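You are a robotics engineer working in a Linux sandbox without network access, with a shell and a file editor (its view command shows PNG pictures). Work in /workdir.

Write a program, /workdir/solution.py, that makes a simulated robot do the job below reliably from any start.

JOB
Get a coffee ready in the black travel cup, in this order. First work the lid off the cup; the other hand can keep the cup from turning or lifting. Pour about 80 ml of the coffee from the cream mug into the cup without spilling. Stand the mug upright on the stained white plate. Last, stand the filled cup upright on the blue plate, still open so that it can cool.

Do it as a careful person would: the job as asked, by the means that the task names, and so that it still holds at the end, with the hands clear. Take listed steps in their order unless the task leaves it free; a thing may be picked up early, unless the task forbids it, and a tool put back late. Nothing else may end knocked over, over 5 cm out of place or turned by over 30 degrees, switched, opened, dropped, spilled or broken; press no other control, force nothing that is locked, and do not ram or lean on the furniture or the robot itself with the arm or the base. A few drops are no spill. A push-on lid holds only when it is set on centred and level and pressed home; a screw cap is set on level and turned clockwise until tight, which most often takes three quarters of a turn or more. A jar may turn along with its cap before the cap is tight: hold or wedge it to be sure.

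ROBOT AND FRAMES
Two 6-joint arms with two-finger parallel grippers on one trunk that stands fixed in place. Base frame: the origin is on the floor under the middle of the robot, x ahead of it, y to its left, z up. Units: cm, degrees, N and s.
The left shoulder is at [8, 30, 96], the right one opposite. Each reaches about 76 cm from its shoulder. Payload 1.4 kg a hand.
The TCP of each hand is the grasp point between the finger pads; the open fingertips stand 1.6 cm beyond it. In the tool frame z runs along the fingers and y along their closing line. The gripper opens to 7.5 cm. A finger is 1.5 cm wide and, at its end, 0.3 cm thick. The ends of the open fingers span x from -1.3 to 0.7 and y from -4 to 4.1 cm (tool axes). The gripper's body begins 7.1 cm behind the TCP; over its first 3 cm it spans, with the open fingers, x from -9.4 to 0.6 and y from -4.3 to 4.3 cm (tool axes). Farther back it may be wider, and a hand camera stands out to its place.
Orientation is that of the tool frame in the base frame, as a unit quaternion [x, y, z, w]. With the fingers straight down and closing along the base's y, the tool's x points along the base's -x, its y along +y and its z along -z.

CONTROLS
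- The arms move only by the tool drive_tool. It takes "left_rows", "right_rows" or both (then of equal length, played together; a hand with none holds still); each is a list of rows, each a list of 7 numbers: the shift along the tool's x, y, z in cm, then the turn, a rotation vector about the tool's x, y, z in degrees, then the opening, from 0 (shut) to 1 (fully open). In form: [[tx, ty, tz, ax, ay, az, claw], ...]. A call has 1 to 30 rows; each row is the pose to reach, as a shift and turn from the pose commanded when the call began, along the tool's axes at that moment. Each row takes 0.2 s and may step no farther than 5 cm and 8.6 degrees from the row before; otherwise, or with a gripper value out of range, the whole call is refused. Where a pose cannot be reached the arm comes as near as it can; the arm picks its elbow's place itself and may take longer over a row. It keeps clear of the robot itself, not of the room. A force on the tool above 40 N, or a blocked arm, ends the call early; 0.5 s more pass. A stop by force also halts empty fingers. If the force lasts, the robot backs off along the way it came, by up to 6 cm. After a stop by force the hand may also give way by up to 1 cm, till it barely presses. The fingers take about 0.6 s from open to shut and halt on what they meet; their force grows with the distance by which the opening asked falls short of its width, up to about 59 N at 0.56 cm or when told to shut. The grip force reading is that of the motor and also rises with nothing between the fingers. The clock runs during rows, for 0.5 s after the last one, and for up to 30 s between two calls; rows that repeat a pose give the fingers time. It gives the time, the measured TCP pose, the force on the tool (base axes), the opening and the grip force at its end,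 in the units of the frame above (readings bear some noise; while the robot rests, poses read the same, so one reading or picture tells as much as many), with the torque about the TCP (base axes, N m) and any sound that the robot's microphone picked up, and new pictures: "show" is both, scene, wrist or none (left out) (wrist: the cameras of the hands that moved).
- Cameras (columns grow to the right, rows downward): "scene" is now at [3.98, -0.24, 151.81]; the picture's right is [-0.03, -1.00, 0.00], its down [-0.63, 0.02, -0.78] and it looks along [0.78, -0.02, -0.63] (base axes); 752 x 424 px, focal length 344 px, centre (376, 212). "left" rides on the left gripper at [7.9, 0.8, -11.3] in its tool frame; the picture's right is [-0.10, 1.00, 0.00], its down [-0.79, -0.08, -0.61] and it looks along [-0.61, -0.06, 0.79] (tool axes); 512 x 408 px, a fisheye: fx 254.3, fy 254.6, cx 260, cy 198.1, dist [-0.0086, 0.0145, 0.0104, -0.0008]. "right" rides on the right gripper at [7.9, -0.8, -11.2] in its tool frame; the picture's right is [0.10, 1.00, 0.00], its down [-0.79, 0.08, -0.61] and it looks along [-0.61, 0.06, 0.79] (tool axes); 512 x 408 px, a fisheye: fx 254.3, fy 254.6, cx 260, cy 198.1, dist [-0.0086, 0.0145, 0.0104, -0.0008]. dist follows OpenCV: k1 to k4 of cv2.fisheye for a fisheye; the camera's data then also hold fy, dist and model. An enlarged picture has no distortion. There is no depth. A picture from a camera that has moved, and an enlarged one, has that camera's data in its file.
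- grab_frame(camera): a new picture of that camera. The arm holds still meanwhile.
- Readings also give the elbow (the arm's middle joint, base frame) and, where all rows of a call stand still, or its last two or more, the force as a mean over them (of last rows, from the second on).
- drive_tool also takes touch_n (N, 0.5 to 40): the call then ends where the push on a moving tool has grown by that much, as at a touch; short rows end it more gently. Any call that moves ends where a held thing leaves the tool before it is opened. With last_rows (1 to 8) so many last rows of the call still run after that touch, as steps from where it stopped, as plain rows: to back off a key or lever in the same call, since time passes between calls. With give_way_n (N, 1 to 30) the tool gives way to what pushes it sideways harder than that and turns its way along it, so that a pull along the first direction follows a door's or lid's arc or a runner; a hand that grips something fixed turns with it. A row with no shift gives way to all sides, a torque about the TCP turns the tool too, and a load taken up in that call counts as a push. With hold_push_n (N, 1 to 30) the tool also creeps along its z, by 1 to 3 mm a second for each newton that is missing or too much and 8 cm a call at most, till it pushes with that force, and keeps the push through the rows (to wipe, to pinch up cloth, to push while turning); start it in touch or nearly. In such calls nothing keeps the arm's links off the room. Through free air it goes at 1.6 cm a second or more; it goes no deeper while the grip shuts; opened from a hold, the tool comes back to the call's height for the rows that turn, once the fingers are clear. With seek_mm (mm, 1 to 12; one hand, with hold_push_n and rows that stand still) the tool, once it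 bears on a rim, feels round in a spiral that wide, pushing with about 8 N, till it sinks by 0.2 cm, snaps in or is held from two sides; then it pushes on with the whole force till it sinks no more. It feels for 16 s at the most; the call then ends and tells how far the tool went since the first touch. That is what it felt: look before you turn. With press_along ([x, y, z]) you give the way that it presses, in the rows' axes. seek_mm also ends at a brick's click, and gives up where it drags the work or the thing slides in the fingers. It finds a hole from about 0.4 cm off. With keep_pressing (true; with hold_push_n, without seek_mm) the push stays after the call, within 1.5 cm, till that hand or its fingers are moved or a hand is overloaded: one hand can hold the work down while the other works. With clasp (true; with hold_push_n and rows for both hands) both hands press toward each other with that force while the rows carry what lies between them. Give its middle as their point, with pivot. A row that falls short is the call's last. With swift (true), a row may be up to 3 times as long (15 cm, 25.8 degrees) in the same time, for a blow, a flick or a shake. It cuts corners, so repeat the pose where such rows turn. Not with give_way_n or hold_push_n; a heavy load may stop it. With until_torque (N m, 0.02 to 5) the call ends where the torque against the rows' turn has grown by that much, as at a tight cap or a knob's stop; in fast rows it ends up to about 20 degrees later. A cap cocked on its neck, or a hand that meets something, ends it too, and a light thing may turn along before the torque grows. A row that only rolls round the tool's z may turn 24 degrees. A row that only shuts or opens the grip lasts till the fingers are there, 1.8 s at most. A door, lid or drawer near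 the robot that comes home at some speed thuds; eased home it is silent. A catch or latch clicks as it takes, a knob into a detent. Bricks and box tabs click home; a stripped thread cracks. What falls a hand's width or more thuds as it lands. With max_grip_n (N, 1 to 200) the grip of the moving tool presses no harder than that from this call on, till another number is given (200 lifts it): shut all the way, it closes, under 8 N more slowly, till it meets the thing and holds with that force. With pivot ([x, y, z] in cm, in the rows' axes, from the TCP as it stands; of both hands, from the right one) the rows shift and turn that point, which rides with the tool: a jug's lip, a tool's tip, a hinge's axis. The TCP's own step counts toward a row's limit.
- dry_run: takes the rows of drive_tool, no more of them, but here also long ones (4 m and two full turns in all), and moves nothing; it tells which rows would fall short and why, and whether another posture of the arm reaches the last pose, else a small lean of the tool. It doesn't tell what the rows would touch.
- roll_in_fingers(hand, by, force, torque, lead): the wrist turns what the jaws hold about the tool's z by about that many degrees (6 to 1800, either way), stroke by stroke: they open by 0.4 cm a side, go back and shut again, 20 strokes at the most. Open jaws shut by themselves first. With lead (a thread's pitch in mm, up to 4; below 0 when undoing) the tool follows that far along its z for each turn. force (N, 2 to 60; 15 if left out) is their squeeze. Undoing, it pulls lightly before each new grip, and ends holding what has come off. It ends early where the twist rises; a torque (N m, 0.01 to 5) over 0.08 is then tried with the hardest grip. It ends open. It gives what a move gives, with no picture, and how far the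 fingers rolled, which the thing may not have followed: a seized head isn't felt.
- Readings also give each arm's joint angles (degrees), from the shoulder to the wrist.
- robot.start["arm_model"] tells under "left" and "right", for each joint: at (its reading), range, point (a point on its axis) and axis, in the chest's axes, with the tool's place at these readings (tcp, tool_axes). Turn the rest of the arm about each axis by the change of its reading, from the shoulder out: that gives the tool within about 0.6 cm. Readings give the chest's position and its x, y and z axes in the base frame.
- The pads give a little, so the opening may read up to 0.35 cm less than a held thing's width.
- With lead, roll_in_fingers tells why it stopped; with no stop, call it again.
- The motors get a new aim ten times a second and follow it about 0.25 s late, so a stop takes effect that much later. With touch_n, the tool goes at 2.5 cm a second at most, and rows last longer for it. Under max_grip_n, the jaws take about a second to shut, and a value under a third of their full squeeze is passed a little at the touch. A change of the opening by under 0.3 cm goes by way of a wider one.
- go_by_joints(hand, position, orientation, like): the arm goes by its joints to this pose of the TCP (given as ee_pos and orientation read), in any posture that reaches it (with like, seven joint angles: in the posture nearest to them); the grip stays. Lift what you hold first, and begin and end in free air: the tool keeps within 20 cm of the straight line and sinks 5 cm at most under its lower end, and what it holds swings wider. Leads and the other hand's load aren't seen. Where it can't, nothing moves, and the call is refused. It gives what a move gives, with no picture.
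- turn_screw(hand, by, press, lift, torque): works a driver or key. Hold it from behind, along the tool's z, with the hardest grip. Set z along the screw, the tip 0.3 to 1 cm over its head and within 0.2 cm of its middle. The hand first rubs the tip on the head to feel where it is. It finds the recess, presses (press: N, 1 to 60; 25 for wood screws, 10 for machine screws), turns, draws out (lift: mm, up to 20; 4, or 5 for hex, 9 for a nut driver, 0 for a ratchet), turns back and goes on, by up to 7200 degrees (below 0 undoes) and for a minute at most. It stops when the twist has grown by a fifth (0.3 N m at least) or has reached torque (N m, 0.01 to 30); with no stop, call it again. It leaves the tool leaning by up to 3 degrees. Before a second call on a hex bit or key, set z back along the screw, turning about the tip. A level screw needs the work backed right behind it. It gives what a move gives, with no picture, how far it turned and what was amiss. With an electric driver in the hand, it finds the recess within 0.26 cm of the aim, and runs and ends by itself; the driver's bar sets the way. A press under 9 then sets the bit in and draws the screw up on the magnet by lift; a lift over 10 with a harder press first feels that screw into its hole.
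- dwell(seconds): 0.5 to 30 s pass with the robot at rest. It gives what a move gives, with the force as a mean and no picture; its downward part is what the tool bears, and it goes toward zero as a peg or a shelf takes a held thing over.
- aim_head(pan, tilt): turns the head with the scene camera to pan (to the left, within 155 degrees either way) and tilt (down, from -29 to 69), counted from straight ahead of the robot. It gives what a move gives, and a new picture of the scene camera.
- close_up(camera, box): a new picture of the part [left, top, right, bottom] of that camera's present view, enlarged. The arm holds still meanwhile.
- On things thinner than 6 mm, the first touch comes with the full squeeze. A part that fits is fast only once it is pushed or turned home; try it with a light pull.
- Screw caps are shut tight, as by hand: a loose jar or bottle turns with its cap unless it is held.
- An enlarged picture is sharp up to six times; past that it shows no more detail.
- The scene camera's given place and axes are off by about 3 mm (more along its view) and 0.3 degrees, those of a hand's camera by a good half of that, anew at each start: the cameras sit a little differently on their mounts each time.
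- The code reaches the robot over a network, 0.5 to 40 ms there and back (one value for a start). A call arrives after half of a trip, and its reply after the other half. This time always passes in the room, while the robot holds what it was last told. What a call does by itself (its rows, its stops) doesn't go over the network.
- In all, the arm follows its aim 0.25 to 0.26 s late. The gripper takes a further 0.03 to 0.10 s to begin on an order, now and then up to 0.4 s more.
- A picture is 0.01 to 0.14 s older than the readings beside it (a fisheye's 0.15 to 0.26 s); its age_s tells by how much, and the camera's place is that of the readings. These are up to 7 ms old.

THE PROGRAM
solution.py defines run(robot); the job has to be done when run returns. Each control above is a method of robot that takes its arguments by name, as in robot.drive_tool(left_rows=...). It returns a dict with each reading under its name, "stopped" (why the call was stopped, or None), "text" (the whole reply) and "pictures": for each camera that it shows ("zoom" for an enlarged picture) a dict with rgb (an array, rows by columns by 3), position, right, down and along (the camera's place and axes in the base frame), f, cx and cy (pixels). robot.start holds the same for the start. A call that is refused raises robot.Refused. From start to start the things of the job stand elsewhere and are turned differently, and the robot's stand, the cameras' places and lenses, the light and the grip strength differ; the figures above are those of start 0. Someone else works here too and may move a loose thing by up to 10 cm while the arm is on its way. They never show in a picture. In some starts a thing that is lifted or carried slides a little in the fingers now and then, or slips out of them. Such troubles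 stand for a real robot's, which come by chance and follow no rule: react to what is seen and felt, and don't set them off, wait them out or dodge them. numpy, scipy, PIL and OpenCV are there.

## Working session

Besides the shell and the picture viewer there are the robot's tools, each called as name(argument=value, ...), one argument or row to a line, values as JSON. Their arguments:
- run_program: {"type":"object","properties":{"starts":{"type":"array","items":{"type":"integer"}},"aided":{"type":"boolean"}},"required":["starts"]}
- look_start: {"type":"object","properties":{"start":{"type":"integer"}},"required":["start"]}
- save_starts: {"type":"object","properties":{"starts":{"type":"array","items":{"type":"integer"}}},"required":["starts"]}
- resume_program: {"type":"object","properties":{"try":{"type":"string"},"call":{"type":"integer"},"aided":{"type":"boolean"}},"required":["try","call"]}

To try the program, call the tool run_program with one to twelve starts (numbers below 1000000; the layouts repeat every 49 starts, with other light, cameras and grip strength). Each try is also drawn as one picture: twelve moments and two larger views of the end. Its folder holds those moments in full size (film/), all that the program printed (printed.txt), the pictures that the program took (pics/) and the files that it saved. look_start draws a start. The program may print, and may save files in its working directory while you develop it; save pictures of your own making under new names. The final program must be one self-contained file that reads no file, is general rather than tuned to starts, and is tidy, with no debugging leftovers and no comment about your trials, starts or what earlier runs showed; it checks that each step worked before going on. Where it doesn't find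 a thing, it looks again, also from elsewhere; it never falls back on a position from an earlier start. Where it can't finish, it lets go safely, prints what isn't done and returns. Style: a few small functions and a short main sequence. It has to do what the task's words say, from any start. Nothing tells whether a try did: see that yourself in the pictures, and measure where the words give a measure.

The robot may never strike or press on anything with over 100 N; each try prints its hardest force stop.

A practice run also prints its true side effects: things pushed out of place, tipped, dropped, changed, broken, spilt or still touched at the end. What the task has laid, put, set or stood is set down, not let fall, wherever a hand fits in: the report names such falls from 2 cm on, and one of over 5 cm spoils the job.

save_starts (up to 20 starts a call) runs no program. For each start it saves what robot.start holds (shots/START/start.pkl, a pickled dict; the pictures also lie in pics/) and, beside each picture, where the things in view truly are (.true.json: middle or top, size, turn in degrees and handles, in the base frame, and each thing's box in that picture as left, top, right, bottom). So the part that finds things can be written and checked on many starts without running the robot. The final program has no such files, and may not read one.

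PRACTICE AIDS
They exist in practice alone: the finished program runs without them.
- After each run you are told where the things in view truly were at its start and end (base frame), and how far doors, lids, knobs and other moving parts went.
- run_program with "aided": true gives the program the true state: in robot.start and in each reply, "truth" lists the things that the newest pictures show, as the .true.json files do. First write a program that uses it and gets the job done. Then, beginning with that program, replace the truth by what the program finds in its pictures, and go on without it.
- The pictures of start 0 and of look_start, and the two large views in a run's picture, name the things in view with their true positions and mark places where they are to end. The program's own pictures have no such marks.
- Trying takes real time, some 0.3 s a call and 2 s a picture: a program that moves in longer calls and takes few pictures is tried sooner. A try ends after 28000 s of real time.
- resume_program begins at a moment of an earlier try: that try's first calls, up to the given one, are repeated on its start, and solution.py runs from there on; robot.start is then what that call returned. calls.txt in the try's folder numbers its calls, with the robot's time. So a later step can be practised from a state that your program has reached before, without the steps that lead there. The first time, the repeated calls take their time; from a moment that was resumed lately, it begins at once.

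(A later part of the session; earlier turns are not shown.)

```bash
cd /workdir && ls && wc -l src/*.py && cat dev/build.sh
```

```text
__pycache__
dev
log.txt
pics
runs
shots
solution.py
src
start0
   89 src/1_geometry.py
  317 src/2_vision.py
  180 src/3_arms.py
  270 src/4_plans.py
  129 src/6_rig.py
  289 src/7_steps.py
 1274 total
#!/bin/bash
cd /workdir
cat src/[1-9]*.py > solution.py
[ "$1" = final ] || cat dev/hooks.py >> solution.py
[ "$1" = nopeek ] && echo "PEEK = False" >> solution.py
python -m py_compile solution.py && wc -l solution.py
```

```bash
cd /workdir && cat src/1_geometry.py src/2_vision.py
```

```text
"""Open the travel cup, pour 80 ml of coffee into it, and stand mug and cup on their plates.

Lengths are in cm and angles in degrees. A pose is a 4 x 4 matrix in the base frame. A thing's
own frame lies in the middle of its foot with z up; the mug's x points along its handle.
"""
from collections import Counter, namedtuple
from itertools import product
from operator import itemgetter

import cv2
import numpy as np
from numpy.linalg import inv, norm
from scipy.optimize import least_squares
from scipy.spatial.transform import Rotation

PORTION = 80.0  # ml
ENOUGH = 70.0  # ml; with less the cup is topped up
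WEIR = 100.0  # ml a second over the mug's lip when the coffee stands 1 cm above it
COUNTER = 91.4  # height of the worktop
PLATE_WELL = 0.7  # height of a plate's middle over the worktop
FREE_DEPTH = 28  # behind this much of the worktop the kitchen's other things begin
MUG_BORE, MUG_MOUTH, MUG_FLOOR, MUG_TOP = 3.41, 3.52, 0.68, 9.5
MUG_LIP = np.array([0, 3.7, MUG_TOP])


class Setback(Exception):
    """A step did not work out and has to be tried afresh."""


# ---------------------------------------------------------------- poses

def unit(v):
    return v / (norm(v, axis=-1, keepdims=True) + 1e-12)


def shift(x=0.0, y=0.0, z=0.0):
    pose = np.eye(4)
    pose[:3, 3] = x, y, z
    return pose


def spin(x=0.0, y=0.0, z=0.0):
    pose = np.eye(4)
    pose[:3, :3] = cv2.Rodrigues(np.radians([x, y, z]))[0]
    return pose


def about(point, turn):
    return shift(*point) @ spin(*turn) @ shift(*-point)


def turn_of(pose):
    return Rotation.from_matrix(pose[:3, :3]).as_rotvec(degrees=True)


def tilt_of(pose):
    return np.degrees(np.arccos(np.clip(pose[2, 2], -1, 1)))


def yaw_of(pose):
    return np.degrees(np.arctan2(pose[1, 0], pose[0, 0]))


def wrap(angle):
    return (angle + 180) % 360 - 180


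def apply(pose, points):
    return np.asarray(points) @ pose[:3, :3].T + pose[:3, 3]


def standing(x, y, yaw=0.0, height=0.0):
    return shift(x, y, COUNTER + height) @ spin(z=yaw)


def apart(a, b):
    return norm(a[:2, 3] - b[:2, 3])


def line(a, b, step, turn, least=1):
    """Poses that lead from a to b in steps of at most this length and angle."""
    move, twist = b[:3, 3] - a[:3, 3], turn_of(inv(a) @ b)
    count = max(least, int(np.ceil(max(norm(move) / step, norm(twist) / turn) - 1e-6)))
    return [shift(*move * t) @ a @ spin(*twist * t) for t in np.arange(1, count + 1) / count]


HOVER, LID_SEAT, PAD = shift(z=2.3), shift(z=8.9), shift(-0.3, 0, 0.7)


# ---------------------------------------------------------------- outlines in pictures

# profile: (radius, height) round the axis. colour: lightness, yellowness and redness beside the worktop's.
# tint: the worth of a step in these at the outline. shade: that of a step in lightness of either sign.
Shape = namedtuple('Shape', 'profile colour tint shade')
BLACK = (-1.05, -0.05, 0.01), (-3.0, 4.0, 0), 0
SHUT_CUP = Shape([(0, 0), (2.37, 0), (2.53, 0.2), (3.16, 8.9), (3.54, 8.9), (3.56, 10.3), (0, 10.3)], *BLACK)
OPEN_CUP = Shape([(0, 0), (2.37, 0), (2.53, 0.2), (3.25, 10.0), (0, 10.0)], *BLACK)
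LID = Shape([(0, 0), (3.54, 0), (3.56, 1.4), (0, 1.4)], *BLACK)
MUG = Shape([(0, 0), (3.25, 0), (3.72, 0.35), (3.84, 1.0), (3.97, 9.3), (3.86, MUG_TOP), (3.63, MUG_TOP),
             (MUG_MOUTH, 9.3), (MUG_BORE, MUG_FLOOR), (0, MUG_FLOOR)], (-0.12, 0.15, 0.04), (0, 22.0, 0), 8)
HANDLE = [(4.4, 0, 7.9), (5.4, 0, 8.1), (6.35, 0, 7.75), (7.0, 0, 6.9), (7.2, 0, 5.7), (6.8, 0, 4.2), (5.75, 0, 2.85),
          (4.4, 0, 2.0)]
HANDLE_HALF = np.array([0.47, 0.7, 0.47])
PLATE = [(0, 0), (6, 0), (9.9, 1.8), (9.9, 2.0), (0, 2.0)]
WHITE_PLATE = Shape(PLATE, (0, 0, 0.04), (5.0, -10.0, 0), 10)
BLUE_PLATE = Shape(PLATE, (-0.65, -0.37, -0.18), (-1.0, -4.0, -3.0), 0)

# posts: (x, radius, height) of the cylinders that a standing thing fills. balls: (x, y, z, radius) of
# those that a carried thing fills. weight: in N.
Thing = namedtuple('Thing', 'shapes posts balls weight')
THINGS = {
    'blue plate': Thing([BLUE_PLATE], [(0, 10, 2)], np.zeros((0, 4)), 0),
    'white plate': Thing([WHITE_PLATE], [(0, 10, 2)], np.zeros((0, 4)), 0),
    'cup': Thing([SHUT_CUP, OPEN_CUP], [(0, 3.6, 10.3)], np.array([(0, 0, 2.7, 2.9), (0, 0, 7.5, 3.7)]), 1.2),
    'mug': Thing([MUG], [(0, 4, MUG_TOP), (6.2, 1.6, 8.5)],
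                 np.array([(0, 0, 4, 4.3), (0, 0, 7, 4.3), (5.8, 0, 5.5, 2)]), 4.5),
    'lid': Thing([LID], [(0, 3.6, 1.4)], np.array([(0, 0, 3, 3.8)]), 0.2),
}


def middle(shape, pose):
    return apply(pose, [0, 0, np.max(shape.profile, 0)[1] / 2])


def project(pic, points):
    d = np.asarray(points, float) - pic['position']
    x, y, z = d @ pic['right'], d @ pic['down'], d @ pic['along']
    if pic.get('model') == 'fisheye':
        r = np.hypot(x, y) + 1e-9
        angle = np.arctan2(r, z)
        scale = angle * np.polyval([*pic['dist'][::-1], 1], angle ** 2) / r
    else:
        scale = 1 / np.maximum(z, 0.1)
    return np.stack([pic['cx'] + pic['f'] * x * scale, pic['cy'] + pic.get('fy', pic['f']) * y * scale], -1)


def in_view(pic, uv):
    return ((uv > 3) & (uv < np.array(pic['rgb'].shape[1::-1]) - 3)).all(-1)


def colour_image(pic):
    """The picture's lightness, yellowness and redness, relative to the pale surfaces in view."""
    if 'colours' not in pic:
        r, g, b = cv2.split(np.log(cv2.GaussianBlur(np.float32(pic['rgb']), (0, 0), 0.8) + 30))
        image = np.dstack([(r + g) / 2, cv2.GaussianBlur(g - b, (0, 0), 1), cv2.GaussianBlur(r - g, (0, 0), 1)])
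        some = image[::4, ::4].reshape(-1, 3)
        pic['colours'] = image - np.median(some[some[:, 0] >= np.median(some[:, 0])], 0)
    return pic['colours']


def colours(pic, uv):
    flat = np.float32(uv - 0.5).reshape(len(uv), -1, 2)
    found = cv2.remap(colour_image(pic), flat[..., 0], flat[..., 1], cv2.INTER_LINEAR, borderMode=cv2.BORDER_REPLICATE)
    return found.reshape(*uv.shape[:-1], 3)


def contrast(shape, step):
    return step @ shape.tint + shape.shade * np.abs(step[..., 0])


def contour(shape, eye, gap):
    """Points and normals where the sight from the eye grazes a round thing, in the thing's frame."""
    profile = np.array(shape.profile, float)
    far, along = np.hypot(*eye[:2]), np.diff(profile, axis=0)
    normal = unit(along[:, ::-1] * [1, -1])
    rows = []
    for k, ((r, z), (nr, nz)) in enumerate(zip(profile, normal)):
        graze = (r - nz * (eye[2] - z) / nr) / far if nr > 1e-6 else 2
        count = int(norm(along[k]) / gap) if abs(graze) < 1 else 0
        rows += [(*(profile[k] + along[k] * (i + 0.5) / count), sign * np.arccos(graze), nr, nz)
                 for i in range(count) for sign in (-1, 1)]
        if k and normal[k - 1, 0] * nz > normal[k - 1, 1] * nr:
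            angles = np.arange(-np.pi, np.pi, gap / r)
            facing = np.c_[far * np.cos(angles) - r, np.full(len(angles), eye[2] - z)] @ normal[k - 1:k + 1].T
            rows += [(r, z, a, *unit(np.abs(f[::-1]) @ normal[k - 1:k + 1]))
                     for a, f in zip(angles, facing) if f[0] * f[1] < 0]
    r, z, angle, nr, nz = np.array(rows).T
    c, s = np.cos(angle + np.arctan2(eye[1], eye[0])), np.sin(angle + np.arctan2(eye[1], eye[0]))
    points, normals = np.c_[r * c, r * s, z], np.c_[nr * c, nr * s, nz]
    sight = points[:, None] + unit(eye - points)[:, None] * np.arange(0 if shape.shade else -6, 8, 0.3)[:, None]
    outside = profile[1:profile[:, 1].argmax() + 1]
    wall = np.interp(sight[..., 2], outside[:, 1], outside[:, 0], 0, 0) * (sight[..., 2] < outside[-1, 1] - 0.2)
    free = (np.hypot(sight[..., 0], sight[..., 1]) > wall - 0.05).all(1)
    return points[free], normals[free]


def hidden(pic, points, balls):
    """Which points have one of the balls (x, y, z, radius) between them and the camera."""
    sight, centres = points - pic['position'], balls[:, :3] - pic['position']
    depth = unit(sight) @ centres.T
    met = (centres ** 2).sum(1) - depth ** 2 < balls[:, 3] ** 2
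    return (met & (depth > 3) & (depth < norm(sight, axis=-1)[..., None])).any(-1)


def outline(pic, shape, pose, balls=None, gap=0.3):
    """The visible outline: its points in the room, their pixels and the outward pixel normals."""
    points, normals = contour(shape, apply(inv(pose), pic['position']), gap)
    points, normals = apply(pose, points), normals @ pose[:3, :3].T
    uv = project(pic, points)
    tangent = project(pic, points + 0.01 * unit(np.cross(normals, points - pic['position']))) - uv
    keep = np.ones(len(uv), bool) if balls is None else in_view(pic, uv) & ~hidden(pic, points, balls)
    return points[keep], uv[keep], unit(tangent[keep, ::-1] * [-1, 1])


def edge_offsets(pic, shape, uv, out, reach):
    """How far outward the thing's edge lies from each outline pixel, and how clear it is."""
    steps = np.arange(-reach - 1.5, reach + 1.6, 0.5)
    across = colours(pic, uv[:, None] + out[:, None] * steps[:, None])
    strength, steps = np.maximum(contrast(shape, across[:, :-6] - across[:, 6:]), 1e-6), steps[3:-3]
    peak = strength >= np.maximum(np.roll(strength, 1, 1), np.roll(strength, -1, 1))
    best = (np.tanh(strength) * peak * np.exp(-0.7 * (steps / reach) ** 2)).argmax(1)[:, None]
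    clear = np.take_along_axis(strength, best, 1)
    weight = np.maximum(strength - 0.6 * clear, 0) * (np.abs(np.arange(len(steps)) - best) <= 3)
    return (weight * steps).sum(1) / weight.sum(1), np.tanh(clear[:, 0])


def slide(pic, shape, pose, balls, span):
    """Swing the pose round the camera, by up to span pixels, to where its outline meets most edges."""
    _, uv, out = outline(pic, shape, pose, balls, 0.45)
    if not len(uv):
        return pose
    moves = np.array(list(product(np.arange(-span, span + 1, 3.0), repeat=2)))
    at = uv + moves[:, None]
    score = np.tanh(contrast(shape, colours(pic, at - 2.5 * out) - colours(pic, at + 2.5 * out))).mean(1)
    eye, axes, centre = pic['position'], np.array([pic['right'], pic['down']]), middle(shape, pose)
    rate = project(pic, centre + np.cross(np.radians(axes), centre - eye)) - project(pic, centre)
    return about(eye, np.linalg.solve(rate.T, moves[score.argmax()]) @ axes) @ pose


def refine(pic, shape, pose, balls, expected, spread):
    """Fit the outline to the edges. spread: how far x, y, z and the tilt may lie from the expected pose.

    Returns the pose and the share of the visible outline that lies on a clear edge.
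    """
    prior = 1 / np.r_[spread[:3], np.radians([spread[3]] * 3)]
    for reach in (8, 6, 4, 3, 3):
        points, uv, out = outline(pic, shape, pose, balls)
        if len(uv) < 25:
            return pose, 0.0
        offset, clear = edge_offsets(pic, shape, uv, out, reach)
        rate = np.stack([((project(pic, points + 0.01 * e) - uv) * out).sum(1) * 100 for e in np.eye(3)], 1)
        jacobian = np.c_[rate, np.cross(points - pose[:3, 3], rate)]
        away = np.r_[pose[:3, 3] - expected[:3, 3], np.radians(turn_of(pose @ inv(expected)))]
        step = np.zeros(6)
        for scale in reach / np.array([1, 2, 3, 4, 4]):
            weight = 0.4 * clear / np.sqrt(1 + ((offset - jacobian @ step) / scale) ** 4)
            step = np.linalg.lstsq(np.vstack([jacobian * weight[:, None], np.diag(prior)]),
                                   np.r_[offset * weight, -prior * away], rcond=None)[0]
        pose = shift(*step[:3]) @ about(pose[:3, 3], np.degrees(step[3:])) @ pose
    return pose, np.mean((np.abs(offset - jacobian @ step) < 1.5) & (clear > 0.3))


def fit(pic, shape, guess, balls, span, spread=(1, 1, 0.5, 0.3), farther=0.0):
    start = shift(*farther * (middle(shape, guess) - pic['position'])) @ guess
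    return refine(pic, shape, slide(pic, shape, start, balls, span), balls, guess, spread)


def worktop_edge(pic):
    """The x of the worktop's front, which shows as the farthest step from dark cabinets to pale."""
    x, y = np.meshgrid(np.arange(20, 66, 0.25), np.arange(-40, 40), indexing='ij')
    light = np.median(colours(pic, project(pic, np.dstack([x, y, 0 * x + COUNTER - 3.8])))[..., 0], 1)
    dark = np.flatnonzero(light < -0.75)
    if not len(dark):
        raise Setback("the worktop's edge is not in sight")
    return x[dark[-1], 0]


def likeness(pic, shape, pose):
    """The share of what lies inside the outline that has the thing's colour."""
    uv = outline(pic, shape, pose)[1]
    inner = np.vstack([uv.mean(0) + (uv - uv.mean(0)) * k for k in (0.6, 0.8)])
    return np.mean(norm((colours(pic, inner) - shape.colour) / [0.55, 0.08, 0.07], axis=1) < 1)


def scan(pic, shape, edge, balls):
    """The places on the worktop where a thing of this shape may stand, the likeliest first."""
    moves = np.array(list(product(np.arange(-4, 4, 0.4), np.arange(-4, 4, 0.4), [0])))
    found, places = [], []
    for x, y in product(edge + np.arange(5, FREE_DEPTH + 10, 8), range(-56, 57, 8)):
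        points, _, out = outline(pic, shape, standing(x, y), None, 0.15 * np.max(shape.profile, 0)[0])
        uv, free = project(pic, points + moves[:, None]), ~hidden(pic, points + moves[:, None], balls)
        edges = np.tanh(contrast(shape, colours(pic, uv - 1.7 * out) - colours(pic, uv + 1.7 * out)) / 2)
        score = (edges * free).sum(1) / np.maximum(free.sum(1), 0.6 * len(points))
        pose = shift(*moves[score.argmax()]) @ standing(x, y)
        found.append((score.max() * likeness(pic, shape, pose), pose))
    for score, pose in sorted(found, key=lambda hit: -hit[0]):
        if score > 0.1 and all(apart(pose, other) > 5 for other in places):
            places.append(pose)
    return places[:4]


def handle_edges(pic, mug):
    """How clearly the picture shows the pale top and the two sides of the handle of a mug in this pose."""
    bow = np.linspace(0, len(HANDLE) - 1, 40)
    bow = np.stack([np.interp(bow, range(len(HANDLE)), c) for c in np.transpose(HANDLE)], 1)
    sight = unit(apply(inv(mug), pic['position']) - bow)
    across = unit(np.cross(np.gradient(bow, axis=0), sight))
    sides = []
    for out in (across, -across):
        points = bow + unit(out * HANDLE_HALF) * HANDLE_HALF
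        ray = points[:, None] + sight[:, None] * np.arange(0, 14, 0.3)[:, None]
        free = ((norm(ray[..., :2], axis=-1) > 4.2) | (ray[..., 2] > MUG_TOP + 0.2)).all(1)
        uv = project(pic, apply(mug, points[:, None] + out[:, None] * np.arange(-0.25, 0.26, 0.05)[:, None]))
        seen = colours(pic, uv)
        step = seen[:, :-4] - seen[:, 4:]
        clear = np.tanh(np.maximum(contrast(MUG, step), 8 * np.abs(step[..., 0])).max(1))
        sides.append((clear - 0.45) @ free / np.sqrt(free.sum() + 1) - free.mean())
    rim, top = colours(pic, project(pic, apply(mug, [(3.75, 0, MUG_TOP), (6.2, 0, 8.3)])))[:, 0]
    return min(sides) - 5 * np.clip(rim - top - 0.12, 0, 0.4)


def with_handle(pic, mug):
    return max((mug @ spin(z=yaw) for yaw in np.arange(-180, 180, 1.5)), key=lambda pose: handle_edges(pic, pose))


def camera_shift(pic, hand, width):
    """How far along the tool's y a hand's camera sits off its given place, by the fingers' edges, or None."""
    back, offsets = np.linspace(0.5, 3, 12), []
    for sign in (1, -1):
        edge = np.c_[-0.6 - 0.9 * back, np.full(12, sign * width / 2), 1.6 - back]
        uv = project(pic, apply(hand, edge))
        inward = project(pic, apply(hand, edge - [0, sign, 0])) - uv
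        offset, clear = edge_offsets(pic, LID, uv, unit(inward), 12)
        if np.median(clear) < 0.8:
            return None
        offsets.append(np.median((offset / norm(inward, axis=1))[clear > 0.7]))
    return (offsets[0] - offsets[1]) / 2 if abs(sum(offsets)) < 0.35 else None


def patch(dark, mouth):
    """The connected part of the dark pixels that lies most within the mug's mouth."""
    dark = cv2.morphologyEx(np.uint8(dark), cv2.MORPH_OPEN, np.ones((5, 5)))
    count, labels = cv2.connectedComponents(dark)
    inside = np.bincount(labels.ravel(), np.where(mouth, 1.0, -0.5).ravel() * dark.ravel(), count)
    if inside.max() < 1000:
        raise Setback('the coffee in the mug is not in sight')
    return labels == inside.argmax()


def coffee_edge(pic, mug):
    """Sight lines to the outline of the coffee in a tilted mug. It is darker still than the shaded floor."""
    light = colour_image(pic)[..., 0]
    ring = [(4.4 * np.cos(a), 4.4 * np.sin(a), MUG_TOP) for a in np.linspace(0, 2 * np.pi, 30)]
    mouth = cv2.fillPoly(np.zeros(light.shape, np.uint8), [np.int32(project(pic, apply(mug, ring)))], 1)
    dark = patch(light < -1.15, mouth)
    coffee = patch(light < max(np.median(light[dark]) + 0.15, -1.4), mouth)
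    coffee = cv2.dilate(np.uint8(coffee), np.ones((5, 5))) & dark
    cv2.fillConvexPoly(coffee, cv2.convexHull(cv2.findNonZero(coffee)), 1)
    edge = cv2.findContours(coffee, cv2.RETR_EXTERNAL, cv2.CHAIN_APPROX_NONE)[0][0]
    uv = (edge[::4, 0] + 0.5 - [pic['cx'], pic['cy']]) / pic['f']
    return pic['along'] + uv @ [pic['right'], pic['down']]


def gauge(pic, expected):
    """The pose of the tilted mug and the millilitres in it.

    The coffee's outline is made by the near rim, by the wall and by the floor, which fixes both.
    """
    rays, eye = coffee_edge(pic, expected), pic['position']

    def pose(x):
        return shift(*x[:3]) @ expected @ shift(z=5) @ spin(*x[3:5]) @ shift(z=-5)

    def misfit(x, scale):
        mug = pose(x)
        mouth = eye + rays * ((apply(mug, [0, 0, MUG_TOP - 0.1]) - eye) @ mug[:3, 2] / (rays @ mug[:3, 2:3]))
        mouth, level = apply(inv(mug), [mouth, eye + rays * (mug[2, 3] + x[5] - eye[2]) / rays[:, 2:]])
        outside = np.max([np.hypot(*mouth.T[:2]) - MUG_MOUTH, np.hypot(*level.T[:2]) - MUG_BORE,
                          MUG_FLOOR - level[:, 2]], 0)
        return np.r_[0.4 * np.arcsinh(outside / scale), x[:3] / 1.5, x[3:5] / 5]

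    rough = [least_squares(misfit, [0, 0, 0, tilt, 0, level], args=[0.3]).x for tilt in (-5, 5) for level in (1, 3)]
    best = min((least_squares(misfit, x, args=[0.04]) for x in rough), key=lambda found: found.cost)
    if np.median(np.abs(best.fun)) > 0.4:
        raise Setback('the coffee in the mug cannot be made out')
    return pose(best.x), mug_volume(tilt_of(pose(best.x)), best.x[5])


# ---------------------------------------------------------------- coffee

def mug_volume(tilt, level):
    """Millilitres in the tilted mug when the coffee stands this high over the middle of its foot."""
    z = np.arange(MUG_FLOOR - 0.16, MUG_TOP, 0.1)
    wet = np.subtract.outer(level, z * np.cos(np.radians(tilt))) / (MUG_BORE * np.sin(np.radians(tilt)))
    wet = np.clip(wet, -1, 1)
    return 0.1 * MUG_BORE ** 2 * (np.arccos(-wet) + wet * np.sqrt(1 - wet ** 2)).sum(-1)


def lip_height(tilt):
    return MUG_TOP * np.cos(np.radians(tilt)) - MUG_MOUTH * np.sin(np.radians(tilt))


def remainder(volume, tilts):
    """What stays in the mug after these rows of tilts. The lip works as a round weir."""
    heads = np.linspace(0, 2.5, 11)
    for tilt in np.interp(np.arange(0, len(tilts) - 1, 0.25), range(len(tilts)), tilts):
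        volume -= 0.05 * WEIR * np.interp(volume, mug_volume(tilt, lip_height(tilt) + heads), heads) ** 2
    return volume


def stroke(ready, volume, portion):
    """Rows of tilts that pour the portion. They are brisk, since a thin stream runs down the mug's side."""
    rises = [np.linspace(ready, peak, 1 + int(np.ceil((peak - ready) / 7.8))) for peak in np.arange(ready + 5, 92, 0.5)]
    return min((np.r_[rise, rise[::-1]] for rise in rises), key=lambda t: abs(volume - remainder(volume, t) - portion))
```

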